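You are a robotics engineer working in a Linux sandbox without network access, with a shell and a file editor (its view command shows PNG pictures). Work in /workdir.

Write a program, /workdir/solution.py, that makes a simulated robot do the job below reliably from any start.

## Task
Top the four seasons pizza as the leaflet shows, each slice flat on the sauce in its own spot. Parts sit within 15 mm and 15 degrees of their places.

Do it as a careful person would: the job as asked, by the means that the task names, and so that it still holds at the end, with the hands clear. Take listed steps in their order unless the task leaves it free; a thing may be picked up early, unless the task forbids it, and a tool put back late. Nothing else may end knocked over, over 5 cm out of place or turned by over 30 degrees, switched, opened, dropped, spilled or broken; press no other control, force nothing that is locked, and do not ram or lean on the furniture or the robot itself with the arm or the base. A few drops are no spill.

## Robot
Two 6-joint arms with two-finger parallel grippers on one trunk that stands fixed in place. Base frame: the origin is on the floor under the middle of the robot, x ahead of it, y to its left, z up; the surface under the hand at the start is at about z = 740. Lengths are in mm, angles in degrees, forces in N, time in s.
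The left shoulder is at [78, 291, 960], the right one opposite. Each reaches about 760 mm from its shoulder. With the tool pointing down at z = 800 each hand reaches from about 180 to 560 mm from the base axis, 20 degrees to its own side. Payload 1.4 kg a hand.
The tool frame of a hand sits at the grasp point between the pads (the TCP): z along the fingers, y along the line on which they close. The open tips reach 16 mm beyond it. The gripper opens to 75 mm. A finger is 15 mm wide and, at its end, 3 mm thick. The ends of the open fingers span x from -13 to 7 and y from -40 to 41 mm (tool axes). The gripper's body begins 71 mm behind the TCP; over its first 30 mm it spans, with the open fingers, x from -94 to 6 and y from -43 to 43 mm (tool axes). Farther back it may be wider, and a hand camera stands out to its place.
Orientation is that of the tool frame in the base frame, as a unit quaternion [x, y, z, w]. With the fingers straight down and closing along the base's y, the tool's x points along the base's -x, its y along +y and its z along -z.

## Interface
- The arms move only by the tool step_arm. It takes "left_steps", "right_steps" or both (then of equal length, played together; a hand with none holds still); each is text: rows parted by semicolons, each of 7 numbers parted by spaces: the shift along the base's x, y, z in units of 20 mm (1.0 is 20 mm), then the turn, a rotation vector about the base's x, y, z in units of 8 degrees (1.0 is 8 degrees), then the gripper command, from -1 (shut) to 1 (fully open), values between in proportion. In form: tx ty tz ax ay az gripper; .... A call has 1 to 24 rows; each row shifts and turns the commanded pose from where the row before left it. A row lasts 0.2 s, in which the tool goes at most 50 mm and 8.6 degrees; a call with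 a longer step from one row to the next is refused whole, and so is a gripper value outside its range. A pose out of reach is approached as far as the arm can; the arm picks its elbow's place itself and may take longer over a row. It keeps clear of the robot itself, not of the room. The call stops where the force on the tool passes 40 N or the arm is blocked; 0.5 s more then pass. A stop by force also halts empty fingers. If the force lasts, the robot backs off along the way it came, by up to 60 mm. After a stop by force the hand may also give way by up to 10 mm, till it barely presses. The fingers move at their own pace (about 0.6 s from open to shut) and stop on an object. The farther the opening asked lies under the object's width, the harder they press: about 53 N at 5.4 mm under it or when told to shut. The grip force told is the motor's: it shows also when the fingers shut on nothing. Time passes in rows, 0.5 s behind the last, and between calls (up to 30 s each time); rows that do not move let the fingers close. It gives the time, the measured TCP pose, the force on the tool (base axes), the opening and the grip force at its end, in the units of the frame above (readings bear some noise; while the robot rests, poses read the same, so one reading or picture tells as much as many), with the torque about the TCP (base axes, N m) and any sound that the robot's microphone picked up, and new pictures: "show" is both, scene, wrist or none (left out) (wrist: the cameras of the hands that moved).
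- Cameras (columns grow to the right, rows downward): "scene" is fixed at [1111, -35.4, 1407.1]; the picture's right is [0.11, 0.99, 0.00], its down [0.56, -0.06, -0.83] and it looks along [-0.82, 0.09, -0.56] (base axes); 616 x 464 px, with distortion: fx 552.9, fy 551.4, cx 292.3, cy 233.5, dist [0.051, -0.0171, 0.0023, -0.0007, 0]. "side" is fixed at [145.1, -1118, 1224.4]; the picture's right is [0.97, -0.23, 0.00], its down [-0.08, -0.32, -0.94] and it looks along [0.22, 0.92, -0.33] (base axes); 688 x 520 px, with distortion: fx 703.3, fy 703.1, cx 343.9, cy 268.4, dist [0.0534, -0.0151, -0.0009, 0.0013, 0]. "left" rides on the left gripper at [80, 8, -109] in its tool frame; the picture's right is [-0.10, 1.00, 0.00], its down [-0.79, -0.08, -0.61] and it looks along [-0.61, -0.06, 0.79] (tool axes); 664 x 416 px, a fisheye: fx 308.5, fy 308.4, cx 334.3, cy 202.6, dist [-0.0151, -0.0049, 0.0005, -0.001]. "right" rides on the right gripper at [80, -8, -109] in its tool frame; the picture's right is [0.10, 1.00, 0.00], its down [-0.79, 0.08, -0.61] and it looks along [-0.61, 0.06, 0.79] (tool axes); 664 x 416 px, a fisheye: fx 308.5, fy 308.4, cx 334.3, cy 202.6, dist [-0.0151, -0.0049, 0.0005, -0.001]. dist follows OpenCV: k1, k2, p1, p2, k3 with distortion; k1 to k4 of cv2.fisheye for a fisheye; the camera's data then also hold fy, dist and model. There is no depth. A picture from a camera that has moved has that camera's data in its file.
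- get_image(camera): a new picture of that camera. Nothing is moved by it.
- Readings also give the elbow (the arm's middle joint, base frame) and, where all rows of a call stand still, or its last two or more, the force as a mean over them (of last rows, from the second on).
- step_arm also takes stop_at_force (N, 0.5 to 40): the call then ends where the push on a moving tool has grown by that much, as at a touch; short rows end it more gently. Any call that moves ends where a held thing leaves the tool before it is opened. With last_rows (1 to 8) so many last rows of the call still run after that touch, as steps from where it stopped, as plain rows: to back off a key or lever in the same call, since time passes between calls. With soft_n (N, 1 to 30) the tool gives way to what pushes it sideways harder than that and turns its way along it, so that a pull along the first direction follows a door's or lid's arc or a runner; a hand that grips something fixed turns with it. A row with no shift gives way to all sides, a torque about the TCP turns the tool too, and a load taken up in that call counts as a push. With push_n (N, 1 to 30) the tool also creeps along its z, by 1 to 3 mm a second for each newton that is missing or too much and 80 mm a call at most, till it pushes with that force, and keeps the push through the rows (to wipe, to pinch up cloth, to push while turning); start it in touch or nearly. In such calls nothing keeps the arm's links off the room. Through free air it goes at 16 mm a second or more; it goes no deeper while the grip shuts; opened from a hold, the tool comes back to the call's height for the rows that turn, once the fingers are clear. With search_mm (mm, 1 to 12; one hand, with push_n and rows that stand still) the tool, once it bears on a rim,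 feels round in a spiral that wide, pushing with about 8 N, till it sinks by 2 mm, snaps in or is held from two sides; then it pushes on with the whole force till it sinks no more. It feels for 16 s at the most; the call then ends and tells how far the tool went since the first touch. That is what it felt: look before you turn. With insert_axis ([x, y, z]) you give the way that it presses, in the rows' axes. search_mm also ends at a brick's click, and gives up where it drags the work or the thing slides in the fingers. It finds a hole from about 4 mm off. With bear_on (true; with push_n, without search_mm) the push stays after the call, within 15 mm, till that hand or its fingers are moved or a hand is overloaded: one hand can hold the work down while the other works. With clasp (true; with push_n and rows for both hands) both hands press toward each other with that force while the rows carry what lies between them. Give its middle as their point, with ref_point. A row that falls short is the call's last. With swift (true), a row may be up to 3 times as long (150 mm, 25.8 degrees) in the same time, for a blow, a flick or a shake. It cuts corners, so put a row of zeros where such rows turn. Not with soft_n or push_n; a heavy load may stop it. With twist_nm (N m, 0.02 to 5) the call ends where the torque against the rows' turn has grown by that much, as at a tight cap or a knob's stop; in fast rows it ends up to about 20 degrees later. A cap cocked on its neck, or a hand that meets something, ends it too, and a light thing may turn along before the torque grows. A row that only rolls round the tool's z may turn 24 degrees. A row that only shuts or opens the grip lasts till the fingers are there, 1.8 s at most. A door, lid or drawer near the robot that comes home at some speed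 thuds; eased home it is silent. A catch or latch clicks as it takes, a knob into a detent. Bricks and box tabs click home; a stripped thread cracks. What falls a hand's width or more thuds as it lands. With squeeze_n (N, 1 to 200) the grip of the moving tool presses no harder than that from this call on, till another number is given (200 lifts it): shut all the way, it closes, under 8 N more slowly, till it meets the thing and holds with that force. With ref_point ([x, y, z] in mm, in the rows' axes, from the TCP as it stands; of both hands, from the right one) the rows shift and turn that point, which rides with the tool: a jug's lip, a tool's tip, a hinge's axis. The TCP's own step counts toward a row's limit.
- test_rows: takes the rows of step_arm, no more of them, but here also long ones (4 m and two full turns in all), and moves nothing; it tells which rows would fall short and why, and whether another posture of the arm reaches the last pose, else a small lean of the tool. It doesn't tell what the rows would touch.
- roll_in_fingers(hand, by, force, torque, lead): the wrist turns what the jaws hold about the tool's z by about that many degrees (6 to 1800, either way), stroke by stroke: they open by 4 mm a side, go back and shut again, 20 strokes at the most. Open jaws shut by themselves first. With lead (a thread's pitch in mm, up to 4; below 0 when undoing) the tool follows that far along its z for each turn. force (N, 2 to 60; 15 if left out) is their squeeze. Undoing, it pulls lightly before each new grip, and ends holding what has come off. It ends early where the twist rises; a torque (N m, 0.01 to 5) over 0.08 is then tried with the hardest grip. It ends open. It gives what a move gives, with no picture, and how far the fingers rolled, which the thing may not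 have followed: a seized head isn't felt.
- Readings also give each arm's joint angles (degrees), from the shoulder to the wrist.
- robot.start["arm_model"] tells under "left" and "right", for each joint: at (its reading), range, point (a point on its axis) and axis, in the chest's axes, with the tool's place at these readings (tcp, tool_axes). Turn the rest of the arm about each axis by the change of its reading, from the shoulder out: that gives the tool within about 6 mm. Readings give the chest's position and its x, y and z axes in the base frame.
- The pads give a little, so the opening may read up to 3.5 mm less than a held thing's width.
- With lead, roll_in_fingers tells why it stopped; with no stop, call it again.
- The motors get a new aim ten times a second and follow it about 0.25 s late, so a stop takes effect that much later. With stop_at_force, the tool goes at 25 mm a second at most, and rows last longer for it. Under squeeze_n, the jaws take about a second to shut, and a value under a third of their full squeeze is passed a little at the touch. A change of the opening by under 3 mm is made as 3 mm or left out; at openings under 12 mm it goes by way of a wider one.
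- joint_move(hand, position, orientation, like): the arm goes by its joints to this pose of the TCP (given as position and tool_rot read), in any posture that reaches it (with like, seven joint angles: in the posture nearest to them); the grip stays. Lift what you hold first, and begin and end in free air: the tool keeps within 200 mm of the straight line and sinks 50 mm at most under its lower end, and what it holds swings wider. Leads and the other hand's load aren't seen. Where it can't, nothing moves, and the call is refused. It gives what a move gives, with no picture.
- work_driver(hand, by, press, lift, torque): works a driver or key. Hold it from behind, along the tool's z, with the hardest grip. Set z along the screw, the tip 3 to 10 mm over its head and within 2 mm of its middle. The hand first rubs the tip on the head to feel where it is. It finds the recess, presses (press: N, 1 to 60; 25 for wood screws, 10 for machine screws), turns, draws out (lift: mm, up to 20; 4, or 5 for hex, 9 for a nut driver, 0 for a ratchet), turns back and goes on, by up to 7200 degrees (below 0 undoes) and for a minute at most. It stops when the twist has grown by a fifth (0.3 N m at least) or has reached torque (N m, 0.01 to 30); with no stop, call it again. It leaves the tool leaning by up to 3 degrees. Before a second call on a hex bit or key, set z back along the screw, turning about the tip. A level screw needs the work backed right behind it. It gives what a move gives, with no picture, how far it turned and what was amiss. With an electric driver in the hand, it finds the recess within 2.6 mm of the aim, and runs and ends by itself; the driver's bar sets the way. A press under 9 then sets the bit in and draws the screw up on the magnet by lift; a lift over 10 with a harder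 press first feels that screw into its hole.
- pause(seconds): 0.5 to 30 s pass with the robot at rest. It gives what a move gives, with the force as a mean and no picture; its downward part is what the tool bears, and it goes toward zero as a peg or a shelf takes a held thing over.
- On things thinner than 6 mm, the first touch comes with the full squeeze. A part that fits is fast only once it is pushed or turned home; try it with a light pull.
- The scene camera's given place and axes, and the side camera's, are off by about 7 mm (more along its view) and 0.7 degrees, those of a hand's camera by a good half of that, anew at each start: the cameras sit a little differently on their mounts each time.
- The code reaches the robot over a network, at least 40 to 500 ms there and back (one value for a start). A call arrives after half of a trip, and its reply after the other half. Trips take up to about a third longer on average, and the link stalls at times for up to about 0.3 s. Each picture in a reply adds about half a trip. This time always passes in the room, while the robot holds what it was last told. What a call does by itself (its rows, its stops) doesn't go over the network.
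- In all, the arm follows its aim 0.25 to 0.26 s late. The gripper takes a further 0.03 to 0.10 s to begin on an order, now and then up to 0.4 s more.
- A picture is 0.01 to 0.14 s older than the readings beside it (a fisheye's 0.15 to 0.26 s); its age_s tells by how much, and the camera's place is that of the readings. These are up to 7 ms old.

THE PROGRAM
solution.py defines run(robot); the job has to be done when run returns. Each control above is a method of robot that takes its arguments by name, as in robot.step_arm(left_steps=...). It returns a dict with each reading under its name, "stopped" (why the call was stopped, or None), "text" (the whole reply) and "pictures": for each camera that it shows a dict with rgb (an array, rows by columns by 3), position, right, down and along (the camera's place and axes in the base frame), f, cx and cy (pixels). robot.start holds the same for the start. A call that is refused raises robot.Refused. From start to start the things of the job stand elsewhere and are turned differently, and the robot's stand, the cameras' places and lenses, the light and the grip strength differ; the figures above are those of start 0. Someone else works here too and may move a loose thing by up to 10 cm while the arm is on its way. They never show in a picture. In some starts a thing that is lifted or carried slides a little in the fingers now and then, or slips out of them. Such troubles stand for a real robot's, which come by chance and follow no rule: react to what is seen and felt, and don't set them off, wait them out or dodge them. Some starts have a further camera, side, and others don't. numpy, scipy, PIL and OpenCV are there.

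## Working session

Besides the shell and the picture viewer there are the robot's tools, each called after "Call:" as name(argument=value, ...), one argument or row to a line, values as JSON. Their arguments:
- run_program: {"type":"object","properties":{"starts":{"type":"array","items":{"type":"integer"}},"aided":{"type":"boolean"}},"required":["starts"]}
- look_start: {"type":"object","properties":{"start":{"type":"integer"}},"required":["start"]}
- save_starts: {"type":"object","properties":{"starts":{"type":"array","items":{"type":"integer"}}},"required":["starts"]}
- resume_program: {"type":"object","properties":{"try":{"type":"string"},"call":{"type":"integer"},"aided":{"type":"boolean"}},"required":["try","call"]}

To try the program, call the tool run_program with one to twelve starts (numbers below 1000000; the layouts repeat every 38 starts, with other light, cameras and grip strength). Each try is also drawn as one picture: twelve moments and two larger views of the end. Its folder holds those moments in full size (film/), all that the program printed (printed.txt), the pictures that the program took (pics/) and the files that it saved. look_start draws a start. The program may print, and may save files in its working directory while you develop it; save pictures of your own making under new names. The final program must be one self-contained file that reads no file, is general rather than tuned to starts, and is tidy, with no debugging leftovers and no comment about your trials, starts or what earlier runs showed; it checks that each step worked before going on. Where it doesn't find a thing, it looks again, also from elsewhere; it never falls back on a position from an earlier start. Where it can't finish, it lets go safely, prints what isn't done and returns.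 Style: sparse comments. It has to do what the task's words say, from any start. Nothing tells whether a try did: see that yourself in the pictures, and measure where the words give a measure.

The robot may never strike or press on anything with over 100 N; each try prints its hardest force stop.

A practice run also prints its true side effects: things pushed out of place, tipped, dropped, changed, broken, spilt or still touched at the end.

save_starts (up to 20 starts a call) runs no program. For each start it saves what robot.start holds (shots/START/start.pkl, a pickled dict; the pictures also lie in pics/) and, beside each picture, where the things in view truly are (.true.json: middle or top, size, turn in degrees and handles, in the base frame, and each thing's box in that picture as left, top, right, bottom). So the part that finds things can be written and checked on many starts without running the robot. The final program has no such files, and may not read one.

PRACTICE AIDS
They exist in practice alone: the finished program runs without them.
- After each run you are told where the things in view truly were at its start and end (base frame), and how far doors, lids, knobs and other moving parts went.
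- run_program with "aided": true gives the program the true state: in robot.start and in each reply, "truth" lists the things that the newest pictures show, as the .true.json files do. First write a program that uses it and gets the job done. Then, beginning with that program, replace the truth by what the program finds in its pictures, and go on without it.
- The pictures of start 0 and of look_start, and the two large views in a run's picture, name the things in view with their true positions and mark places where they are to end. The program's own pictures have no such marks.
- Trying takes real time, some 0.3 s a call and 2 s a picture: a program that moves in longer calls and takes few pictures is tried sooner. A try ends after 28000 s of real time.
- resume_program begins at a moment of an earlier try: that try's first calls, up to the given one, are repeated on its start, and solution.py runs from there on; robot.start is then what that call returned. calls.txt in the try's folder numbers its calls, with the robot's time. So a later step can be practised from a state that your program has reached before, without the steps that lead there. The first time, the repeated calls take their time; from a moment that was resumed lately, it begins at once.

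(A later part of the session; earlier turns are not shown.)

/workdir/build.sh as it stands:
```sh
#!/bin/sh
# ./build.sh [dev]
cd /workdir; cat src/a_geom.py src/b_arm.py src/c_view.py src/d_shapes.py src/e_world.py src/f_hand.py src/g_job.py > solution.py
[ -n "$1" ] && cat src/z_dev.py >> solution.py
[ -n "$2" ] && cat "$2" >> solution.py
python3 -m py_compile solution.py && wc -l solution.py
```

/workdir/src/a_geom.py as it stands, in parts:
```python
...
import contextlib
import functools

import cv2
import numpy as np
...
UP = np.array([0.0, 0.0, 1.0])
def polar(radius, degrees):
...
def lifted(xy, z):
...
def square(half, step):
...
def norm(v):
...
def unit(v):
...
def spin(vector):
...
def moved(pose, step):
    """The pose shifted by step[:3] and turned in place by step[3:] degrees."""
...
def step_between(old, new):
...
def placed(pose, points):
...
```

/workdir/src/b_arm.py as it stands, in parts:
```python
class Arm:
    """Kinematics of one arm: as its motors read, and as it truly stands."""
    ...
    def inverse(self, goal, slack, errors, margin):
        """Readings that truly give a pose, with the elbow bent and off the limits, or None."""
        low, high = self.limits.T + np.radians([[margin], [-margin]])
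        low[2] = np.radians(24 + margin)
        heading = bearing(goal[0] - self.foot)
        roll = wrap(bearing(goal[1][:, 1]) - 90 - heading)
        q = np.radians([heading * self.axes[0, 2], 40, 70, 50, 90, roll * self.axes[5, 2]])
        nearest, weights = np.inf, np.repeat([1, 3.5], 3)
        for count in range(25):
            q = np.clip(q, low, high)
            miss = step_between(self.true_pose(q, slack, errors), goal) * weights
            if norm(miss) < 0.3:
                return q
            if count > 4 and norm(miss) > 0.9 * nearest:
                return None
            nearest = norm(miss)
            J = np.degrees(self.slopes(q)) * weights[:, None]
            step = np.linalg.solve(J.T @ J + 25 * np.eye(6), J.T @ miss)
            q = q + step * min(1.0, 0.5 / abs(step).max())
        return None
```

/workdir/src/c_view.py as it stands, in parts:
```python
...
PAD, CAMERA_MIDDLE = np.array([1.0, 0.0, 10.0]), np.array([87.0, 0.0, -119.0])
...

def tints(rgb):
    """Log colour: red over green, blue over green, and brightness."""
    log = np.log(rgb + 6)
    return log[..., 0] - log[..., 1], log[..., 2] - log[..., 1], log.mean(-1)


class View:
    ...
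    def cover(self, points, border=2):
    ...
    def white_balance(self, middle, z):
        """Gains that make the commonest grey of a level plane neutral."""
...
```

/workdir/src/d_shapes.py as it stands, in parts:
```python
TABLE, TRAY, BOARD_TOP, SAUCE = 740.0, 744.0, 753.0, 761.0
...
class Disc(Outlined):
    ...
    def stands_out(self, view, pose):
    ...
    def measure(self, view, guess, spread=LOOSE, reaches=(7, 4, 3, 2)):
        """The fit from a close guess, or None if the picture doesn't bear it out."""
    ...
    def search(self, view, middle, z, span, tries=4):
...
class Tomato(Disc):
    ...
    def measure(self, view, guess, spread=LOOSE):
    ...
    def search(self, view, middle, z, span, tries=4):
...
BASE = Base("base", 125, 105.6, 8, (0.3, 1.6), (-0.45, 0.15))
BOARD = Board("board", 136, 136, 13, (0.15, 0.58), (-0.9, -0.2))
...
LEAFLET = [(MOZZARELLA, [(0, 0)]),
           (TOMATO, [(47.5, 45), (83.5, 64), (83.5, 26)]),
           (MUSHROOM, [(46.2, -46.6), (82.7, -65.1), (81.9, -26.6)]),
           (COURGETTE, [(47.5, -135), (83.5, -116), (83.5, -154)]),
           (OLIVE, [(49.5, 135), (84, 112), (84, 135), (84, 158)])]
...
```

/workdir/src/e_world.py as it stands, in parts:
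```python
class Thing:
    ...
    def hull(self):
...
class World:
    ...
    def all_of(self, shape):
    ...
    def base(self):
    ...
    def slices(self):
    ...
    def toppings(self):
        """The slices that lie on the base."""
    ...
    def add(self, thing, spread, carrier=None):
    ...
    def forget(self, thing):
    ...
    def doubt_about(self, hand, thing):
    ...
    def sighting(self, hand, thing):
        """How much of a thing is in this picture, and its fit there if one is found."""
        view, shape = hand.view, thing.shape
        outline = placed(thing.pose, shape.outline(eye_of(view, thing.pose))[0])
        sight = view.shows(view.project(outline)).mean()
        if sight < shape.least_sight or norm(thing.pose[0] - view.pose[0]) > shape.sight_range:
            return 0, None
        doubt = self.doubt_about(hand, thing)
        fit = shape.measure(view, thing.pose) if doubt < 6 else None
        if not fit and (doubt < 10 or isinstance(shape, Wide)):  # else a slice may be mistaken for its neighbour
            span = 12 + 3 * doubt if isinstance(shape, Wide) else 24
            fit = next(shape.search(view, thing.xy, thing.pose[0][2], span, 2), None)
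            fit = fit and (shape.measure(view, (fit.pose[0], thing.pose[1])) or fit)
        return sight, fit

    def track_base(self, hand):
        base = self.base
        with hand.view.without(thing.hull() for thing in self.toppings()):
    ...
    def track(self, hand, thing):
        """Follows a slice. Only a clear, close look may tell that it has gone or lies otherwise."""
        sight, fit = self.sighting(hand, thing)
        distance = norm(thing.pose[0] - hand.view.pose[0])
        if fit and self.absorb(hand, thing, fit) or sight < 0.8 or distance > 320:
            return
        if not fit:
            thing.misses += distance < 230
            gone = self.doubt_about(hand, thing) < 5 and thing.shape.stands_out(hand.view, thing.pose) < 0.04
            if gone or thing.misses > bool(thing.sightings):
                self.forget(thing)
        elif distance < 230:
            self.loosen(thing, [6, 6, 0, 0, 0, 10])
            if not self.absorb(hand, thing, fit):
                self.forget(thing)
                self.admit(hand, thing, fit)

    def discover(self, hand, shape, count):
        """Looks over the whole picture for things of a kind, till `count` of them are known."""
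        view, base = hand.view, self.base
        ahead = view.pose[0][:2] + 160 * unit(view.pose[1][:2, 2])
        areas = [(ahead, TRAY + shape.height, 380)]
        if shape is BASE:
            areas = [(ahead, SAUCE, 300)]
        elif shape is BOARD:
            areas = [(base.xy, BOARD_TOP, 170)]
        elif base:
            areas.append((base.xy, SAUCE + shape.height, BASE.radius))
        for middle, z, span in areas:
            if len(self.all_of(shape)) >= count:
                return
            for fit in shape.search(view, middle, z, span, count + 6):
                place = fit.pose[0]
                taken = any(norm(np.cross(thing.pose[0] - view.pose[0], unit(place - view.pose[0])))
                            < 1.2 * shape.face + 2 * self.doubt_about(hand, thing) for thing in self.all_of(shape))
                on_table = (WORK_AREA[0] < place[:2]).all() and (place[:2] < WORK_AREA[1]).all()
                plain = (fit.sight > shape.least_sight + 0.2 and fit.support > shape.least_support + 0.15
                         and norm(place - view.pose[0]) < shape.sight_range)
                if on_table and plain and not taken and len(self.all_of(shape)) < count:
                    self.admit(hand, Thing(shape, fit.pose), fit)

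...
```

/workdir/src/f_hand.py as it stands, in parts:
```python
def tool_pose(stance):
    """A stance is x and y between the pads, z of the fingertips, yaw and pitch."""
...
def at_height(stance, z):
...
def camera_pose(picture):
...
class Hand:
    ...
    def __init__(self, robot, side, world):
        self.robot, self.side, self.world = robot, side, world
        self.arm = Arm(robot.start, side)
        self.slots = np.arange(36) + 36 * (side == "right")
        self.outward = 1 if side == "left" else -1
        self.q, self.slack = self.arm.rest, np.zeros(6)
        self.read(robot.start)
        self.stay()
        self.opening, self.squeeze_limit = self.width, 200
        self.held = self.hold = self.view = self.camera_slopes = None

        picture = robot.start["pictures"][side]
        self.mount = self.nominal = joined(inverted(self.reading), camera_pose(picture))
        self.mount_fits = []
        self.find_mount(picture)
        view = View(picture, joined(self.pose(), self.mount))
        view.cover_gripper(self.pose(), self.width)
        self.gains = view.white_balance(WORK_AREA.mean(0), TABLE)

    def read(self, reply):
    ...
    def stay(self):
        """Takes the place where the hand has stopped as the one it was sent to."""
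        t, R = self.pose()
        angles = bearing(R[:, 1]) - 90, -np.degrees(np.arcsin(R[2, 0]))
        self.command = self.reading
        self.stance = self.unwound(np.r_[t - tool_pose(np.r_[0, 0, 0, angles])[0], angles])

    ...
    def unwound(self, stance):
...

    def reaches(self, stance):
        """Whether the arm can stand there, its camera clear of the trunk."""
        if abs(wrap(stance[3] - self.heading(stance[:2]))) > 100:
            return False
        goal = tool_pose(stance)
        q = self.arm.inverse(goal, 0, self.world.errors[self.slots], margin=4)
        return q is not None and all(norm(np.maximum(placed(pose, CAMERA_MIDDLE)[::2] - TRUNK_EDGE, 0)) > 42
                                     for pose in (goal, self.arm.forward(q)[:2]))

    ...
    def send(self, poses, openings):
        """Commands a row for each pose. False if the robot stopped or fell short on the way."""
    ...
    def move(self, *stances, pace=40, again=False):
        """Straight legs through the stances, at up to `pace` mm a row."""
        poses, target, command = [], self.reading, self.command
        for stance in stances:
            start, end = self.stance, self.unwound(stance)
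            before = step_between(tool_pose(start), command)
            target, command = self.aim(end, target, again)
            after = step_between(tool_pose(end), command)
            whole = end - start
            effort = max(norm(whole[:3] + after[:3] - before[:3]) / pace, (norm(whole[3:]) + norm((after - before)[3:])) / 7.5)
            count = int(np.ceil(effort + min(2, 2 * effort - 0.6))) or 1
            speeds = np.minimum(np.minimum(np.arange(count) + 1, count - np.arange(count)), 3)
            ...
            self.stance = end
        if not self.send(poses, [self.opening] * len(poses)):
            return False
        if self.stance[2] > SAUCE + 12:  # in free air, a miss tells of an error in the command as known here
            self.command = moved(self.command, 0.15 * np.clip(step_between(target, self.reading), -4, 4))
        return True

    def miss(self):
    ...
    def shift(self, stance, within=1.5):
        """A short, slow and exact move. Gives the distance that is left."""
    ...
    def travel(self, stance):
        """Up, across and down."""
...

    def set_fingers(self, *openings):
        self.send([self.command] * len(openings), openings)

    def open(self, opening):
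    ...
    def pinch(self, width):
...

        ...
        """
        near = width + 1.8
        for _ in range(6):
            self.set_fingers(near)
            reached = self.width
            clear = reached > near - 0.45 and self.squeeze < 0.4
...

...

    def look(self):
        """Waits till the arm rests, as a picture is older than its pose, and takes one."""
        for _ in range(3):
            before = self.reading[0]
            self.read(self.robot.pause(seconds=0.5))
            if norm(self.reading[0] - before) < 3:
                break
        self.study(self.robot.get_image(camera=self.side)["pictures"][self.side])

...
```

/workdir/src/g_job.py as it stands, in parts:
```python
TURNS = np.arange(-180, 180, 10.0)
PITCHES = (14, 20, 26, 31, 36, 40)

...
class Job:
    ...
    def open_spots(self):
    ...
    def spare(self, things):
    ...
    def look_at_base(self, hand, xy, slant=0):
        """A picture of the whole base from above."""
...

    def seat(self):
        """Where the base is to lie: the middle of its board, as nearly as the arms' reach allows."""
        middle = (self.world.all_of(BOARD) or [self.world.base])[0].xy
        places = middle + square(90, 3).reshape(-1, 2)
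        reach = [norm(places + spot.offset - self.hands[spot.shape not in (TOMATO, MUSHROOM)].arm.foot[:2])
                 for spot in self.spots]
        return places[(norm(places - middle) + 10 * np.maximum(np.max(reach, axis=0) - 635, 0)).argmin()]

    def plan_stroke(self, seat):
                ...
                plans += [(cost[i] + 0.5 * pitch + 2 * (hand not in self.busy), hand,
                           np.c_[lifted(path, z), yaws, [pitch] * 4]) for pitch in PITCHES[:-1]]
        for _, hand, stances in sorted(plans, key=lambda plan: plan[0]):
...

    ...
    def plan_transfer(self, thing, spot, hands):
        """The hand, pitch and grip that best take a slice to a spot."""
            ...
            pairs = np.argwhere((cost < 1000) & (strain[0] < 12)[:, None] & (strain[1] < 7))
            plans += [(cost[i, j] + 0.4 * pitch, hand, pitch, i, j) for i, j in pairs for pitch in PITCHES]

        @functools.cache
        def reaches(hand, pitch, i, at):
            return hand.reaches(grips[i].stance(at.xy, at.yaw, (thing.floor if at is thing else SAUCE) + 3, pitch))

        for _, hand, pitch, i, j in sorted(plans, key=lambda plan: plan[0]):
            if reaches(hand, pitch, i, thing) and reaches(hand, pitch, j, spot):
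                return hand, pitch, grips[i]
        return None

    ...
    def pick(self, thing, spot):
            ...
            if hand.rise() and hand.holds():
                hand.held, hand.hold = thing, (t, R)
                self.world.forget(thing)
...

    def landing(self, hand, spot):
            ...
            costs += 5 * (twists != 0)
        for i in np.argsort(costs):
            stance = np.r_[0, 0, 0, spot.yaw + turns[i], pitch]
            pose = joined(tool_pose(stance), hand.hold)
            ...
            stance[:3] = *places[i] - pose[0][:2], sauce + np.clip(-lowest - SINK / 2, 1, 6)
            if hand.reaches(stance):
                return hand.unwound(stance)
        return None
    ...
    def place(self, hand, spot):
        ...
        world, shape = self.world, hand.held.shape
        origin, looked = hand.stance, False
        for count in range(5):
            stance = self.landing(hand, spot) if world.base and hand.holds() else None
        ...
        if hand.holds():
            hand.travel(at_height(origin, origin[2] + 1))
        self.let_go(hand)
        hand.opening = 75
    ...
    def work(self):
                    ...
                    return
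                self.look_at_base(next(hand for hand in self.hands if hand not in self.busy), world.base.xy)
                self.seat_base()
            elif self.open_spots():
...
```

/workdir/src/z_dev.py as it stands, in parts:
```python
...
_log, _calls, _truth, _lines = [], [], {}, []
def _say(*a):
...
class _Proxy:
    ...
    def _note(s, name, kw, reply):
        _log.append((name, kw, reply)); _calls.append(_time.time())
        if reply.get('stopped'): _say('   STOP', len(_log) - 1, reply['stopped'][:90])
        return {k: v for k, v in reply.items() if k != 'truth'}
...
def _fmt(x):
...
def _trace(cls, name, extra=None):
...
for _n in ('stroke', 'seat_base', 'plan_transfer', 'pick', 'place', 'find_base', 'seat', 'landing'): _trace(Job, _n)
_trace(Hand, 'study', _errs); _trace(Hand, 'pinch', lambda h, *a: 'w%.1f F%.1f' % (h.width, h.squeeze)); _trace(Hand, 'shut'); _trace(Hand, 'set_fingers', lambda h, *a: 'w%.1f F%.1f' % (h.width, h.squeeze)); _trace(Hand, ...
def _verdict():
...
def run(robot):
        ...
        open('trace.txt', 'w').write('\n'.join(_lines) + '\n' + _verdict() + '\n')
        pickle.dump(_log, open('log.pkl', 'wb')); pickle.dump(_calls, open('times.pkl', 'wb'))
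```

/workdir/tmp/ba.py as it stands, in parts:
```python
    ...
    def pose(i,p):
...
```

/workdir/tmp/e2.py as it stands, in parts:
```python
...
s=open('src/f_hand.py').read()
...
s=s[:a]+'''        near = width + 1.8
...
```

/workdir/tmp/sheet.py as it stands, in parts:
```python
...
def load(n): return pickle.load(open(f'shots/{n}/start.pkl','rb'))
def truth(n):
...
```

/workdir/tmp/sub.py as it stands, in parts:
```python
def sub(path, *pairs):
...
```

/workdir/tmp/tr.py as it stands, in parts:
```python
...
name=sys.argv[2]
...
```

```bash
cd /workdir; grep "set_fing\|pinch" runs/022_start9/trace.txt | awk '$1>=285' | cut -c1-100 | sed 's/set_fingers//; s/-> None//; s/+1$//' | tr '\n' '|'; echo; grep "set_fing\|pinch" runs/022_start7/trace.txt | awk '$1>=341 && $1<356 || $1>=367' | cut -c1-100 | sed 's/set_fingers//; s/-> None//; s/+1$//' | tr '\n' '|'; echo; grep "study" runs/022_start9/trace.txt | awk '$1>=346 && $1<=420' | sed 's/\(moz\|tom\|mus\|cou\)([^)]*) //g' | cut -c1-200;  grep "study" runs/022_start7/trace.txt | awk '$1>=362 && $1<=510' | sed 's/\(moz\|tom\|mus\|cou\)([^)]*) //g' | cut -c1-200; grep -h "out of reach" -r runs/*/trace.txt | head -2
```

```text
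285 440s  (21.7)  w21.4 F0.1 |286 441s  (19.2)  w18.6 F2.0 |285 441s pinch (19.9) -> True w18.6 F2.0 +2|293 452s  (25.1)  w24.6 F0.0 |303 465s  (21.7)  w21.8 F0.3 |304 467s  (19.7)  w18.6 F0.1 |305 468s  (27.6)  w27.8 F0.0 |306 469s  (20.6)  w20.8 F0.1 |307 470s  (18.7)  w17.6 F0.1 |308 471s  (26.6)  w26.6 F0.0 |309 473s  (19.6)  w19.8 F0.3 |310 474s  (17.7)  w16.6 F0.9 |311 474s  (17.2)  w16.6 F0.7 |312 476s  (25.8)  w25.9 F0.1 |313 477s  (18.8)  w18.9 F0.0 |314 478s  (16.8)  w16.3 F3.0 |303 478s pinch (19.9) -> True w16.3 F3.0 +12|322 490s  (22.8)  w23.0 F0.0 |331 502s  (21.7)  w21.1 F0.1 |332 503s  (28.7)  w28.2 F0.2 |333 504s  (21.7)  w21.1 F0.1 |334 505s  (28.7)  w28.2 F0.0 |335 506s  (21.7)  w21.1 F0.1 |336 507s  (28.7)  w29.1 F0.1 |337 508s  (21.7)  w22.1 F0.1 |338 509s  (20.0)  w19.2 F0.2 |339 510s  (28.2)  w28.2 F0.1 |340 511s  (21.2)  w21.4 F0.1 |341 513s  (19.2)  w18.6 F2.5 |331 513s pinch (19.9) -> True w18.6 F2.5 +11|349 525s  (25.1)  w24.6 F0.1 |358 539s  (21.7)  w21.8 F0.0 |359 540s  (19.7)  w18.6 F0.1 |360 541s  (27.6)  w27.5 F0.1 |361 542s  (20.6)  w20.5 F0.0 |362 543s  (18.4)  w17.6 F0.1 |363 544s  (26.6)  w26.6 F0.5 |364 545s  (19.6)  w19.5 F0.1 |365 546s  (17.4)  w16.6 F0.9 |366 547s  (17.2)  w16.6 F1.0 |358 547s pinch (19.9) -> True w16.6 F1.0 +9|374 560s  (23.5)  w24.0 F0.1 |
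341 551s  (37.8)  w38.1 F0.4 |342 552s  (38.7)  w38.1 F0.4 |343 553s  (47.2)  w47.0 F0.0 |344 555s  (40.2)  w40.0 F0.1 |345 556s  (37.8)  w37.1 F0.1 |346 558s  (46.0)  w45.8 F0.0 |347 559s  (39.0)  w39.0 F0.1 |348 560s  (36.8)  w35.8 F0.1 |349 562s  (44.7)  w44.8 F0.1 |350 563s  (37.7)  w37.8 F0.0 |351 565s  (35.6)  w35.2 F1.3 |341 565s pinch (36.0) -> True w35.2 F1.3 +11|367 590s  (21.7)  w22.1 F0.0 |368 592s  (20.0)  w19.5 F1.6 |367 592s pinch (19.9) -> True w19.5 F1.6 +2|377 606s  (25.7)  w25.3 F0.0 |387 620s  (21.7)  w21.4 F0.1 |388 621s  (19.2)  w18.6 F1.3 |387 621s pinch (19.9) -> True w18.6 F1.3 +2|398 639s  (25.1)  w24.6 F0.1 |407 652s  (21.7)  w21.8 F0.4 |408 653s  (22.4)  w21.8 F0.2 |409 654s  (28.7)  w28.8 F0.0 |410 655s  (21.7)  w21.8 F0.2 |411 656s  (19.7)  w18.9 F1.3 |407 656s pinch (19.9) -> True w18.9 F1.3 +5|418 668s  (25.4)  w25.9 F0.1 |427 682s  (21.7)  w21.8 F0.1 |428 684s  (19.7)  w19.2 F1.3 |427 684s pinch (19.9) -> True w19.2 F1.3 +2|436 698s  (25.7)  w26.2 F0.1 |445 710s  (21.7)  w22.1 F0.0 |446 711s  (20.0)  w19.2 F0.0 |447 713s  (28.1)  w28.2 F0.0 |448 714s  (21.1)  w21.1 F0.3 |449 715s  (19.0)  w18.2 F1.1 |445 715s pinch (19.9) -> True w18.2 F1.1 +5|458 727s  (24.7)  w24.3 F0.0 |
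346 519s study () -> None R bas(-6,0,0,-0) oli(-5,0,0) Holi(-4,2,-1) +0
353 528s study () -> None R bas(-6,0,0,0) oli(-5,0,0) oli(-6,-0,0) +0
356 534s study () -> None R oli(-4,-0,0) +0
371 555s study () -> None R bas(-6,0,0,-0) oli(-5,0,0) Holi(-5,1,-1) +0
378 563s study () -> None R bas(-6,0,0,-0) oli(-5,0,-0) oli(-6,-0,0) oli(-5,1,0) oli(-6,-0,-0) +0
381 568s study () -> None R boa bas(-6,0,0,-0) +0
384 571s study () -> None R boa bas(-6,0,0,-0) +0
387 575s study () -> None R +0
391 581s study () -> None L boa bas(-6,0,0,-0) oli(-6,-0,0) oli(-6,-0,-0) +0
394 584s study () -> None L boa +0
397 588s study () -> None L +0
401 593s study () -> None R  +0
404 597s study () -> None R  +0
407 601s study () -> None R boa(-5,-0,-1) bas(-6,0,0,-0) oli(-5,0,0) oli(-6,1,0) +0
410 605s study () -> None R oli(-6,1,0) +0
414 611s study () -> None L  +0
417 615s study () -> None L  +0
420 619s study () -> None L boa(-5,-0,-1) bas(-6,0,0,-0) oli(-5,0,-0) oli(-6,-1,0) oli(-6,0,0) oli(-6,-1,0) +0
362 580s study () -> None R bas(-8,-1,0,-0) boa(-8,-0,-0) +0
365 585s study () -> None R oli(-8,-1,0) boa oli(-6,-1,0) oli(-7,-1,-0) oli(-7,-1,0) +0
373 599s study () -> None R bas(-8,-1,0,-0) Holi(-6,-0,-1) +0
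381 609s study () -> None R bas(-8,-1,0,-0) oli(-7,-1,0) +0
384 614s study () -> None R bas(-8,-1,0,-0) oli(-7,-1,0) oli(-7,-1,0) +0
393 629s study () -> None R bas(-8,-1,0,-0) oli(-7,-1,0) oli-miss +0
402 642s study () -> None R bas(-8,-1,0,-0) oli(-8,-1,0) oli(-8,-1,0) +0
405 647s study () -> None R oli(-7,-1,0) boa oli-miss +0
416 664s study () -> None R bas(-8,-1,0,-0) oli-miss oli(-8,-1,0) oli-miss +0
422 672s study () -> None R bas(-8,-1,0,-0) oli-miss oli(-7,-1,1) oli-miss oli(-7,-1,0) +0
425 678s study () -> None R boa oli(-7,-0,0) oli-miss +0
433 691s study () -> None R bas(-8,-1,0,-0) Holi(-6,-1,-1) +0
440 701s study () -> None R bas(-8,-1,0,-0) oli(-7,-1,0) oli(-10,-5,5) +0
443 704s study () -> None R bas(-8,-1,0,-0) oli(-7,-1,1) oli(-7,-1,0) oli(-8,-2,2) +0
454 720s study () -> None R bas(-7,-1,0,-0) oli(-7,-1,1) oli(-7,-2,0) oli-miss +0
462 730s study () -> None R bas(-7,-1,0,-0) oli(-7,-1,1) oli(-7,-2,0) oli(-7,-1,0) +0
465 735s study () -> None R bas(-7,-1,0,-0) boa +0
468 739s study () -> None R bas(-7,-1,0,-0) boa +0
471 744s study () -> None R bas(-7,-1,0,-0) boa +0
475 751s study () -> None L bas(-7,-1,0,-0) oli(-8,-2,-0) +0
478 755s study () -> None L boa +0
481 759s study () -> None L +0
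485 766s study () -> None R +0
488 770s study () -> None R boa +0
491 774s study () -> None R bas(-7,-1,0,-0) boa(-8,-0,-0) oli(-7,-1,1) +0
494 779s study () -> None R boa oli(-7,-1,1) oli(-7,-2,0) oli(-7,-1,0) +0
498 786s study () -> None L  +0
501 790s study () -> None L  +0
504 795s study () -> None L bas(-7,-1,0,-0) boa oli(-7,-1,0) oli(-7,-1,-0) oli-miss oli(-9,-1,0) +0
507 799s study () -> None L oli(-7,-1,0) oli(-7,-1,-0) oli(-7,-2,0) oli(-9,-1,0) +0
```

```bash
cd /workdir
cat > tmp/t11.py <<'EOF'
import sys,pickle,time; sys.path.insert(0,'tmp')
from sheet import load,truth
exec(''.join(open(f'src/{f}.py').read() for f in('a_geom','b_arm','c_view','d_shapes','e_world','f_hand')))
np.set_printoptions(linewidth=200,suppress=True,precision=0)
class Pin(View):
    def __init__(s,p):
        s.pose=camera_pose(p); s.p=p; s.focal=np.array([p['f'],p['fy']]); s.middle=np.array([p['cx'],p['cy']]); s.rgb=p['rgb'].astype('f4'); s.free=np.ones(s.rgb.shape[:2],'u1')
    def project(s,pts):
        c=(pts-s.pose[0])@s.pose[1]; u=c[...,:2]/c[...,2:]; r2=(u*u).sum(-1,keepdims=True); d=s.p['dist']
        return u*(1+d[0]*r2+d[1]*r2*r2)*s.focal+s.middle
out={}
for n in range(38):
    S=load(n); T=truth(n); b=[t for t in T if t['name']=='pizza base'][0]; c=[t for t in T if 'pizza board' in t['name']]
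    v=Pin(S['pictures']['scene']); v.rgb*=v.white_balance(np.array([470,0.]),740).astype('f4')
    fb=next(BASE.search(v,np.array(b['centre'][:2]),761,40),None)
    def onz(f,z): r=f.pose[0]-v.pose[0]; return (v.pose[0]+r*(z-v.pose[0][2])/r[2])[:2]
    off=b['centre'][:2]-onz(fb,761) if fb else np.zeros(2)
    v.cover(Thing(BASE,(lifted(b['centre'][:2]-off,761),np.eye(3))).hull())
    f=next(BOARD.search(v,np.array(b['centre'][:2]),753,170),None)
    if f: out[n]=onz(f,753)+off
    print(n,np.array(b['centre'][:2]),bool(fb),out.get(n),c and c[0]['centre'][:2])
pickle.dump(out,open('tmp/boards.pkl','wb'))
EOF
python3 tmp/t11.py
```

```text
0 [367.  39.] True [436.  51.] [433.0, 51.0]
1 [533. -85.] True [528.   2.] []
2 [505. 125.] True [447. 134.] []
3 [366. -53.] True None []
4 [523. 180.] True [501.  44.] []
5 [433. -93.] True [400. -48.] [401.0, -48.0]
6 [535.  81.] True None []
7 [476. -33.] True [498. -70.] []
8 [458. -15.] True [515.  79.] []
9 [470. -86.] True [505.   2.] []
10 [428. -39.] True [484. -47.] []
11 [583. -45.] True [610.  21.] []
12 [441.  33.] True [528.   1.] []
13 [445. -11.] True [494.  67.] []
14 [467. 107.] True [435. 122.] [437.0, 122.0]
15 [362. 175.] True None []
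16 [ 444. -146.] True [445. -21.] [445.0, -20.0]
17 [ 485. -146.] True [553.  -4.] []
18 [496.   0.] True [493. 106.] []
19 [589.  87.] True [551.   1.] []
20 [484. 170.] True [515.  51.] []
21 [507. 100.] True [461.  25.] [461.0, 26.0]
22 [ 430. -125.] True [466. -30.] []
23 [452.  -4.] True [480.  38.] []
24 [479.  80.] True [477.   1.] []
25 [ 472. -131.] True [431. -13.] []
26 [ 410. -120.] True [452. -11.] [454.0, -7.0]
27 [364.  78.] True [434. -39.] [436.0, -41.0]
28 [481.  76.] True [575. -14.] []
29 [491.  88.] True [501. -52.] [500.0, -49.0]
30 [539. -82.] True [595. -69.] []
31 [587.  98.] True [616.  43.] []
32 [342. -90.] True None [360.0, -49.0]
33 [400.   6.] True [383.  51.] [384.0, 51.0]
34 [559. -75.] True [497. -46.] []
35 [343. 104.] True [456.  69.] []
36 [ 577. -119.] True [529. -28.] []
37 [334. -20.] True [355.  57.] [357.0, 60.0]
```

```bash
cd /workdir; cat > tmp/t12.py <<'EOF'
import sys,pickle,time; sys.path.insert(0,'tmp')
from sheet import load,truth
exec(''.join(open(f'src/{f}.py').read() for f in('a_geom','b_arm','c_view','d_shapes','e_world','f_hand')))
np.set_printoptions(linewidth=200,suppress=True,precision=0)
S=load(0); A=Arm(S,'left'); print(np.degrees(A.limits).T, A.foot)
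for pitch in (14,20,26,31,36,40,44):
    row=[]
    for m in (-10,0,4,10,14):
        r=400
        while A.inverse(tool_pose(np.r_[A.foot[0]+r,A.foot[1],745,0,pitch]),0,Arm.ERROR_MEAN,m) is not None: r+=2
        row.append(r-2)
    print(pitch,row, 'cam z',placed(tool_pose(np.r_[0,0,743,0,pitch]),CAMERA_MIDDLE)[2])
for n in range(38):
    T=truth(n); o=[]
    for t in T:
        if 'slice' in t['name'] or 'olive' in t['name']:
            xy=np.array(t['centre'][:2]); r=norm(xy-[60,300*np.sign(xy[1])])
            if r>600 or r<200: o.append('%s%d'%(t['name'][:3],r))
    if o: print(n,*o,end=' | ')
EOF
python3 tmp/t12.py
```

```text
[[-148.  -88.    2.  -88.    2. -118.]
 [ 173.  118.  175.   88.  178.  118.]] [ 60. 300. 919.]
14 [550, 548, 546, 540, 538] cam z 852.2427095191757
20 [576, 574, 572, 568, 564] cam z 840.1435149522918
26 [602, 600, 598, 594, 590] cam z 827.0610487432842
31 [624, 620, 618, 614, 610] cam z 815.4490614850843
36 [644, 642, 640, 636, 632] cam z 803.2856931230434
40 [660, 656, 656, 650, 648] cam z 793.2200883157483
44 [674, 672, 670, 666, 662] cam z 782.9098162862844
5 tom170 | 6 tom643 | 8 moz609 tom644 | 11 moz606 tom657 | 12 tom611 | 16 tom192 | 18 tom615 | 19 tom639 | 20 moz616 tom639 | 21 tom639 | 28 tom639 | 37 tom169 | 
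```

```bash
cd /workdir; cat > tmp/e4.py <<'EOF'
import sys; sys.path.insert(0,'tmp')
from sub import sub
sub('src/b_arm.py',('low[2] = np.radians(24 + margin)','low[2] = np.radians(16 + 2 * margin)'))
sub('src/f_hand.py',
('def reaches(self, stance):','def reaches(self, stance, margin=7):'),
('self.world.errors[self.slots], margin=4)','self.world.errors[self.slots], margin)'),
('        self.command = self.reading\n','        self.command, self.target = self.reading, None\n'),
('''        if not self.send(poses, [self.opening] * len(poses)):
            return False
        if self.stance[2] > SAUCE + 12:  # in free air, a miss tells of an error in the command as known here
            self.command = moved(self.command, 0.15 * np.clip(step_between(target, self.reading), -4, 4))
        return True
''','''        self.target = target
        return self.send(poses, [self.opening] * len(poses))
'''),
('''    def look(self):
        """Waits till the arm rests, as a picture is older than its pose, and takes one."""
        for _ in range(3):
            before = self.reading[0]
            self.read(self.robot.pause(seconds=0.5))
            if norm(self.reading[0] - before) < 3:
                break
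        self.study''','''    def settle(self):
        """Waits till the arm rests in free air, where a miss tells that the command isn't as known here."""
        for _ in range(3):
            before = self.reading[0]
            self.read(self.robot.pause(seconds=0.5))
            if norm(self.reading[0] - before) < 3:
                break
        if self.target and self.stance[2] > SAUCE + 12:
            off = step_between(self.target, self.reading)
            self.command = moved(self.command, 0.9 * off - 0.7 * np.clip(off, -3, 3))
        self.target = None

    def look(self):
        self.settle()  # a picture is older than the pose that comes with it
        self.study'''),
('''        near = width + 1.8
        for _ in range(6):
            self.set_fingers(near)
''','''        near = width + 1.8
        for count in range(9):
            self.set_fingers(near + 0.1 * (count % 3))
'''),
('self.held = self.hold = self.view','self.held = self.hold = self.origin = self.view'))
sub('src/e_world.py',
('''            fit = fit and (shape.measure(view, (fit.pose[0], thing.pose[1])) or fit)
        return sight, fit
''','''            fit = fit and (shape.measure(view, (fit.pose[0], thing.pose[1])) or fit)
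        if fit and thing is not min(self.all_of(shape), key=lambda other: aside(view, fit.pose, other.pose)):
            return sight, None
        return sight, fit
'''),
('''                taken = any(norm(np.cross(thing.pose[0] - view.pose[0], unit(place - view.pose[0])))
                            < 1.2 * shape.face + 2 * self.doubt_about(hand, thing) for thing in self.all_of(shape))
''','''                taken = any(aside(view, fit.pose, thing.pose) < 1.2 * shape.face + 2 * self.doubt_about(hand, thing)
                            for thing in self.all_of(shape))
'''),
('''            thing.misses += distance < 230
            gone = self.doubt_about(hand, thing) < 5 and thing.shape.stands_out(hand.view, thing.pose) < 0.04
            if gone or thing.misses > bool(thing.sightings):
''','''            trace = thing.shape.stands_out(hand.view, thing.pose)
            thing.misses += distance < 230 and not (trace > 0.1 and thing.sightings and thing in self.toppings())
            if trace < 0.04 and self.doubt_about(hand, thing) < 5 or thing.misses > bool(thing.sightings):
'''))
sub('src/c_view.py',('''def tints(rgb):''','''def aside(view, sighted, pose):
    """How far a pose lies from the line of sight to another."""
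    return norm(np.cross(pose[0] - view.pose[0], unit(sighted[0] - view.pose[0])))


def tints(rgb):'''))
sub('src/g_job.py',
('PITCHES = (14, 20, 26, 31, 36, 40)','PITCHES = (14, 20, 26, 31, 36, 40, 43, 46)'),
('for pitch in PITCHES[:-1]]','for pitch in PITCHES[:5]]'),
('''    def seat(self):
        """Where the base is to lie: the middle of its board, as nearly as the arms' reach allows."""''',
'''    def find_board(self):
        """Looks with both hands, and all round the base if that hides the board."""
        world, middle = self.world, self.world.base.xy
        for hand in sorted(self.hands, key=lambda hand: hand in self.busy):
            for count, place in enumerate([middle, *middle + polar(70, np.array([0, -90, 90, 180]))]):
                if not world.all_of(BOARD) or count == 0 and hand.view is None:
                    self.look_at_base(hand, place)

    def seat(self):
        """Where the base is to lie: the middle of its board, as nearly as the reach to open spots allows."""'''),
('''                 for spot in self.spots]
        return places[(norm(places - middle) + 10 * np.maximum(np.max(reach, axis=0) - 635, 0)).argmin()]''',
'''                 for spot in self.open_spots()]
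        return places[(norm(places - middle) + 10 * (np.max(reach, axis=0, initial=625) - 625)).argmin()]'''),
('places = middle + square(90, 3).reshape(-1, 2)','places = middle + square(120, 3).reshape(-1, 2)'),
('''            plans += [(cost[i, j] + 0.4 * pitch, hand, pitch, i, j) for i, j in pairs for pitch in PITCHES]
''','''            plans += [(cost[i, j] + 0.4 * pitch - 3 * margin, hand, pitch, margin, i, j)
                      for i, j in pairs for pitch in PITCHES for margin in (9, 5)]
'''),
('''        def reaches(hand, pitch, i, at):
            return hand.reaches(grips[i].stance(at.xy, at.yaw, (thing.floor if at is thing else SAUCE) + 3, pitch))

        for _, hand, pitch, i, j in sorted(plans, key=lambda plan: plan[0]):
            if reaches(hand, pitch, i, thing) and reaches(hand, pitch, j, spot):
''','''        def reaches(hand, pitch, margin, i, at):
            z = thing.floor if at is thing else SAUCE
            return hand.reaches(grips[i].stance(at.xy, at.yaw, z + 3, pitch), margin)

        for _, hand, pitch, margin, i, j in sorted(plans, key=lambda plan: plan[0]):
            if reaches(hand, pitch, margin, i, thing) and reaches(hand, pitch, margin, j, spot):
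'''),
('hand.held, hand.hold = thing, (t, R)','hand.held, hand.hold, hand.origin = thing, (t, R), stance'),
('''        for i in np.argsort(costs):
            stance = np.r_[0, 0, 0, spot.yaw''','''        for margin, i in itertools.product((4, 1), np.argsort(costs)):
            stance = np.r_[0, 0, 0, spot.yaw'''),
('''            if hand.reaches(stance):
                return hand.unwound(stance)''','''            if hand.reaches(stance, margin):
                return hand.unwound(stance)'''),
('origin, looked = hand.stance, False\n        for count in range(5):','looked = False\n        for _ in range(5):'),
('''            hand.travel(at_height(origin, origin[2] + 1))
''','''            hand.travel(at_height(hand.origin, hand.origin[2] + 16))
            hand.shift(at_height(hand.origin, hand.origin[2] + 1))
'''),
('''                self.look_at_base(next(hand for hand in self.hands if hand not in self.busy), world.base.xy)
''','''                self.find_board()
'''))
sub('src/a_geom.py',('import functools\n','import functools\nimport itertools\n'))
sub('src/z_dev.py',("pickle.dump(_log, open('log.pkl', 'wb'));","[pickle.dump(_log[k:k + 150], open('log%d.pkl' % (k // 150), 'wb')) for k in range(0, len(_log), 150)];"),
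("_trace(World, 'forget_base')","_trace(World, 'forget_base'); _trace(Job, 'search', lambda j, *a: _fmt(j.spare(j.world.slices())) + _fmt(j.open_spots()[:1])); _trace(Job, 'find_board')"),
("reply['stopped'][:90])","reply['stopped'][:400])\n        if 'out of reach' in reply.get('text', ''): _say('   REACH', len(_log) - 1, [(k, v) for k, v in reply.items() if 'reach' in k])"))
EOF
python3 tmp/e4.py; cat > tmp/logs.py <<'EOF'
import pickle,glob,os
def loadlog(run):
    d=f'/workdir/runs/{run}'
    if os.path.exists(d+'/log.pkl'): return pickle.load(open(d+'/log.pkl','rb'))
    return [e for k in range(len(glob.glob(d+'/log*.pkl'))) for e in pickle.load(open(f'{d}/log{k}.pkl','rb'))]
EOF
grep -l "log.pkl" tmp/*.py | tr '\n' ' '; for f in tmp/rp.py tmp/fd.py tmp/st.py tmp/lg.py tmp/tr.py tmp/pv.py tmp/t9.py; do grep -n "log.pkl" $f | cut -c1-160; done
```

```text
tmp/ba.py tmp/ba2.py tmp/ba3.py tmp/ba4.py tmp/calib_script.py tmp/e4.py tmp/fd.py tmp/fing.py tmp/fing2.py tmp/fr.py tmp/fr2.py tmp/gr.py tmp/lg.py tmp/logs.py tmp/piz.py tmp/piz2.py tmp/pv.py tmp/rp.py tmp/st.py tmp/t3.py tmp/t4.py tmp/t4b.py tmp/t5.py tmp/t9.py tmp/tr.py tmp/trk.py tmp/v1.py 12:    L=pickle.load(open(f'runs/{run}/log.pkl','rb')); _log.clear(); _lines.clear()
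3:    L=pickle.load(open(f'runs/{run}/log.pkl','rb')); prev=L[0][2]; lastn='start'
3:    L=pickle.load(open(f'runs/{run}/log.pkl','rb'))
2:L=pickle.load(open(f'runs/{sys.argv[1]}/log.pkl','rb'))
2:L=pickle.load(open(f'runs/{sys.argv[1]}/log.pkl','rb'))
2:L=pickle.load(open(f'runs/{sys.argv[1]}/log.pkl','rb'))
5:    L=pickle.load(open(f'runs/{run}/log.pkl','rb')); S=L[0][2]; out=[]; ages=[]
```

```bash
cd /workdir; for f in tmp/rp.py tmp/fd.py tmp/st.py tmp/lg.py tmp/tr.py tmp/pv.py tmp/t9.py; do sed -i "s#pickle.load(open(f'runs/{run}/log.pkl','rb'))#__import__('logs').loadlog(run)#; s#pickle.load(open(f'runs/{sys.argv\[1\]}/log.pkl','rb'))#__import__('logs').loadlog(sys.argv[1])#" $f; done; cat > tmp/e5.py <<'EOF'
import sys; sys.path.insert(0,'tmp')
from sub import sub
s=open('src/g_job.py').read()
a=s.index('    def find_board'); b=s.index('    def seat(self)')
s=s[:a]+'''    def find_board(self):
        """Looks with the idle hand too, then all round the base for as long as that hides the board."""
        middle, hands = self.world.base.xy, sorted(self.hands, key=lambda hand: hand in self.busy)
        self.look_at_base(hands[0], middle)
        for hand, side in itertools.product(hands, (0, -90, 90, 180)):
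            if not self.world.all_of(BOARD):
                self.look_at_base(hand, middle + polar(70, side))

'''+s[b:]
open('src/g_job.py','w').write(s)
sub('src/g_job.py',('(cost[i, j] + 0.4 * pitch - 3 * margin, hand','(cost[i, j] + 0.4 * pitch + 3 * max(pitch - 40, 0) - 3 * margin, hand'))
EOF
python3 tmp/e5.py; ./build.sh dev; python3 tmp/rp.py 021_start5 | cut -c1-150 | head -5; cat > tmp/t13.py <<'EOF'
import sys,pickle,time; sys.path.insert(0,'tmp')
from sheet import load,truth
exec(''.join(open(f'src/{f}.py').read() for f in('a_geom','b_arm','c_view','d_shapes','e_world','f_hand','g_job')))
B=pickle.load(open('tmp/boards.pkl','rb'))
class Rb: pass
for n in map(int,sys.argv[1:]):
    r=Rb(); r.start=load(n); T=truth(n); j=Job(r); w=j.world; t0=time.time()
    w.add(Thing(BOARD,(lifted(B.get(n,[420,0]),753),np.eye(3))),[1]*6)
    w.add(Thing(BASE,(lifted(B.get(n,[420,0]),761),spin(UP*-np.pi/2))),[1]*6); w.base.pose[0][:2]=j.seat(); out=[]
    for s,_ in LEAFLET:
        for t,spot in zip([t for t in T if s.name in t['name']],[p for p in j.spots if p.shape is s]):
            th=Thing(s,(lifted(t['centre'][:2],t['foot_top_z'][1]),spin(UP*np.radians(t['yaw']+90)))); w.add(th,[1]*6)
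            p=j.plan_transfer(th,spot,j.hands); out.append(s.name[:2]+(p[0].side[0].upper()+str(p[1]) if p else 'NONE')); w.forget(th)
    print(n,np.round(w.base.xy-w.all_of(BOARD)[0].xy),*out,'%.0fs'%(time.time()-t0))
EOF
python3 tmp/t13.py 11 37 5 16 30 31 14 2
```

```text
1716 solution.py
4 5s study () -> None L  +0
6 8s study () -> None L  +0
8 11s study () -> None L bas(-16,-1,0,63) tom(4,2,2) tom(2,-6,-1) tom(8,-10,-2) mus(-1,-10,-0,-3) mus(-2,-7,-0,-4) mus(-2,-4,-0,-4) +0
11 18s study () -> None R bas(-14,1,0,64) moz(-24,-2,-0) oli(-24,2,-0) boa(-11,-0,0) +0
13 20s study () -> None R bas(-14,1,0,66) moz(-18,-0,0) boa(-13,-0,0) +0
11 [-66.  33.] moR31 toL20 toL26 toL43 muL26 muL31 muL36 coR20 coR14 coR26 olR31 olR36 olR26 olR20 8s
37 [0. 0.] moR14 toL14 toL14 toL14 muL14 muL14 muL14 coR14 coR14 coR14 olR14 olR14 olR14 olR14 1s
5 [0. 0.] moR14 toL14 toL14 toL14 muL14 muL20 muL20 coR14 coR14 coR14 olR14 olR14 olR14 olR14 1s
16 [0. 0.] moR14 toL14 toL14 toL20 muL20 muL26 muL26 coR14 coR14 coR14 olR14 olR14 olR14 olR14 1s
30 [-90.  57.] moR20 toL20 toL20 toL31 muR26 muL31 muL36 coR14 coR14 coR20 olR14 olR20 olR14 olR14 3s
31 [-75.   6.] moR31 toL20 toL26 toL31 muL26 muL31 muL36 coR20 coR14 coR14 olR26 olL31 olR26 olR20 5s
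14 [0. 0.] moR20 toL14 toL14 toL14 muL14 muL14 muL14 coR14 coR14 coR14 olL14 olL20 olL26 olR20 2s
2 [0. 0.] moR26 toL26 toL14 toL20 muL14 muL14 muL14 coR14 coR14 coR14 olL14 olL14 olL26 olR20 3s
```

Call:
run_program(
  starts=[11,37],
  aided=true,
)

```text
start 11: the program ran to its end; ended at 928 s after 579 calls; force stops 0; side effects: none; picture: runs/023_start11/film.png
truly, at the start (base frame, mm): pizza base middle [583.0, -45.0, 761.0], turned -52.0 degrees; mozzarella slice middle [661.0, -221.0, 750.0], turned -94.0 degrees; tomato slice middle [365.0, 372.0, 745.0], turned -1.0 degrees; tomato slice middle [365.0, 457.0, 745.0], turned -165.0 degrees; tomato slice middle [710.0, 398.0, 745.0], turned -139.0 degrees; mushroom slice middle [450.0, 301.0, 749.0], turned -90.0 degrees; mushroom slice middle [530.0, 301.0, 749.0], turned -90.0 degrees; mushroom slice middle [610.0, 301.0, 749.0], turned -90.0 degrees; courgette slice middle [476.0, -288.0, 749.0], turned -94.0 degrees; courgette slice middle [556.0, -294.0, 749.0], turned -94.0 degrees; courgette slice middle [635.0, -299.0, 749.0], turned -94.0 degrees; olive ring middle [441.0, -206.0, 749.0], turned -94.0 degrees; olive ring middle [491.0, -209.0, 749.0], turned -94.0 degrees; olive ring middle [541.0, -213.0, 749.0], turned -94.0 degrees; olive ring middle [591.0, -216.0, 749.0], turned -94.0 degrees; thumb nut middle [476.0, 614.0, 748.0], turned 180.0 degrees
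truly, at the end (base frame, mm): pizza base middle [548.0, 42.0, 761.0], turned -88.0 degrees; mozzarella slice middle [543.0, 40.0, 766.0], turned -64.0 degrees; tomato slice middle [576.0, 76.0, 766.0], turned 9.0 degrees; tomato slice middle [576.0, 119.0, 766.0], turned -145.0 degrees; tomato slice middle [621.0, 80.0, 766.0], turned -169.0 degrees; mushroom slice middle [619.0, 7.0, 765.0], turned -92.0 degrees; mushroom slice middle [578.0, 19.0, 765.0], turned -90.0 degrees; mushroom slice middle [583.0, -26.0, 765.0], turned -87.0 degrees; courgette slice middle [470.0, 4.0, 765.0], turned -94.0 degrees; courgette slice middle [515.0, -36.0, 766.0], turned -94.0 degrees; courgette slice middle [512.0, 5.0, 766.0], turned -64.0 degrees; olive ring middle [515.0, 120.0, 765.0], turned -67.0 degrees; olive ring middle [512.0, 77.0, 765.0], turned -137.0 degrees; olive ring middle [517.0, 122.0, 776.0], turned -69.0 degrees; olive ring middle [514.0, 119.0, 787.0], turned -65.0 degrees; steel topping tray middle [531.0, 341.0, 745.0], turned -90.0 degrees
Not done: base, olive, olive, olive
FAIL 5 4 6 1 10/-2 6/1 4/-4 4 2 4 1 0z22 34z22 43 yaw -88 calls 580 pics 110 real 2540

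start 37: the program ran to its end; ended at 611 s after 350 calls; force stops 0; side effects: none; picture: runs/023_start37/film.png
truly, at the start (base frame, mm): pizza base middle [334.0, -20.0, 761.0], turned 66.0 degrees; mozzarella slice middle [501.0, -207.0, 750.0], turned -82.0 degrees; tomato slice middle [374.0, 360.0, 749.0], turned -89.0 degrees; tomato slice middle [226.0, 332.0, 745.0], turned -70.0 degrees; tomato slice middle [301.0, 371.0, 749.0], turned 5.0 degrees; mushroom slice middle [300.0, 301.0, 749.0], turned -90.0 degrees; mushroom slice middle [380.0, 301.0, 749.0], turned -90.0 degrees; mushroom slice middle [460.0, 301.0, 749.0], turned -90.0 degrees; courgette slice middle [333.0, -310.0, 749.0], turned -82.0 degrees; courgette slice middle [413.0, -299.0, 749.0], turned -82.0 degrees; courgette slice middle [492.0, -289.0, 749.0], turned -82.0 degrees; olive ring middle [283.0, -235.0, 749.0], turned -82.0 degrees; olive ring middle [333.0, -229.0, 749.0], turned -82.0 degrees; olive ring middle [382.0, -222.0, 749.0], turned -82.0 degrees; olive ring middle [432.0, -216.0, 749.0], turned -82.0 degrees; round pizza board middle [357.0, 60.0, 746.0], turned -78.0 degrees
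truly, at the end (base frame, mm): pizza base middle [353.0, 64.0, 761.0], turned -88.0 degrees; mozzarella slice middle [348.0, 64.0, 766.0], turned -43.0 degrees; tomato slice middle [381.0, 97.0, 765.0], turned -99.0 degrees; tomato slice middle [226.0, 332.0, 745.0], turned -70.0 degrees; tomato slice middle [386.0, 142.0, 765.0], turned -105.0 degrees; mushroom slice middle [302.0, 301.0, 749.0], turned -90.0 degrees; mushroom slice middle [382.0, 301.0, 749.0], turned -90.0 degrees; mushroom slice middle [462.0, 301.0, 749.0], turned -90.0 degrees; courgette slice middle [333.0, -310.0, 749.0], turned -82.0 degrees; courgette slice middle [413.0, -299.0, 749.0], turned -82.0 degrees; courgette slice middle [492.0, -289.0, 749.0], turned -82.0 degrees; olive ring middle [283.0, -235.0, 749.0], turned -82.0 degrees; olive ring middle [333.0, -229.0, 749.0], turned -82.0 degrees; olive ring middle [382.0, -222.0, 749.0], turned -82.0 degrees; olive ring middle [432.0, -216.0, 749.0], turned -82.0 degrees; steel topping tray middle [383.0, 341.0, 745.0], turned -90.0 degrees
Not done: tomato, mushroom, mushroom, mushroom, courgette, courgette, courgette, olive, olive, olive, olive
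FAIL 5 5 2 46 269z-16/-2 311z-16/-2 273z-16/-2 339z-16 298z-16 339z-16 326z-16 368z-16 353z-16 327z-16 yaw -88 calls 351 pics 71 real 1818
```

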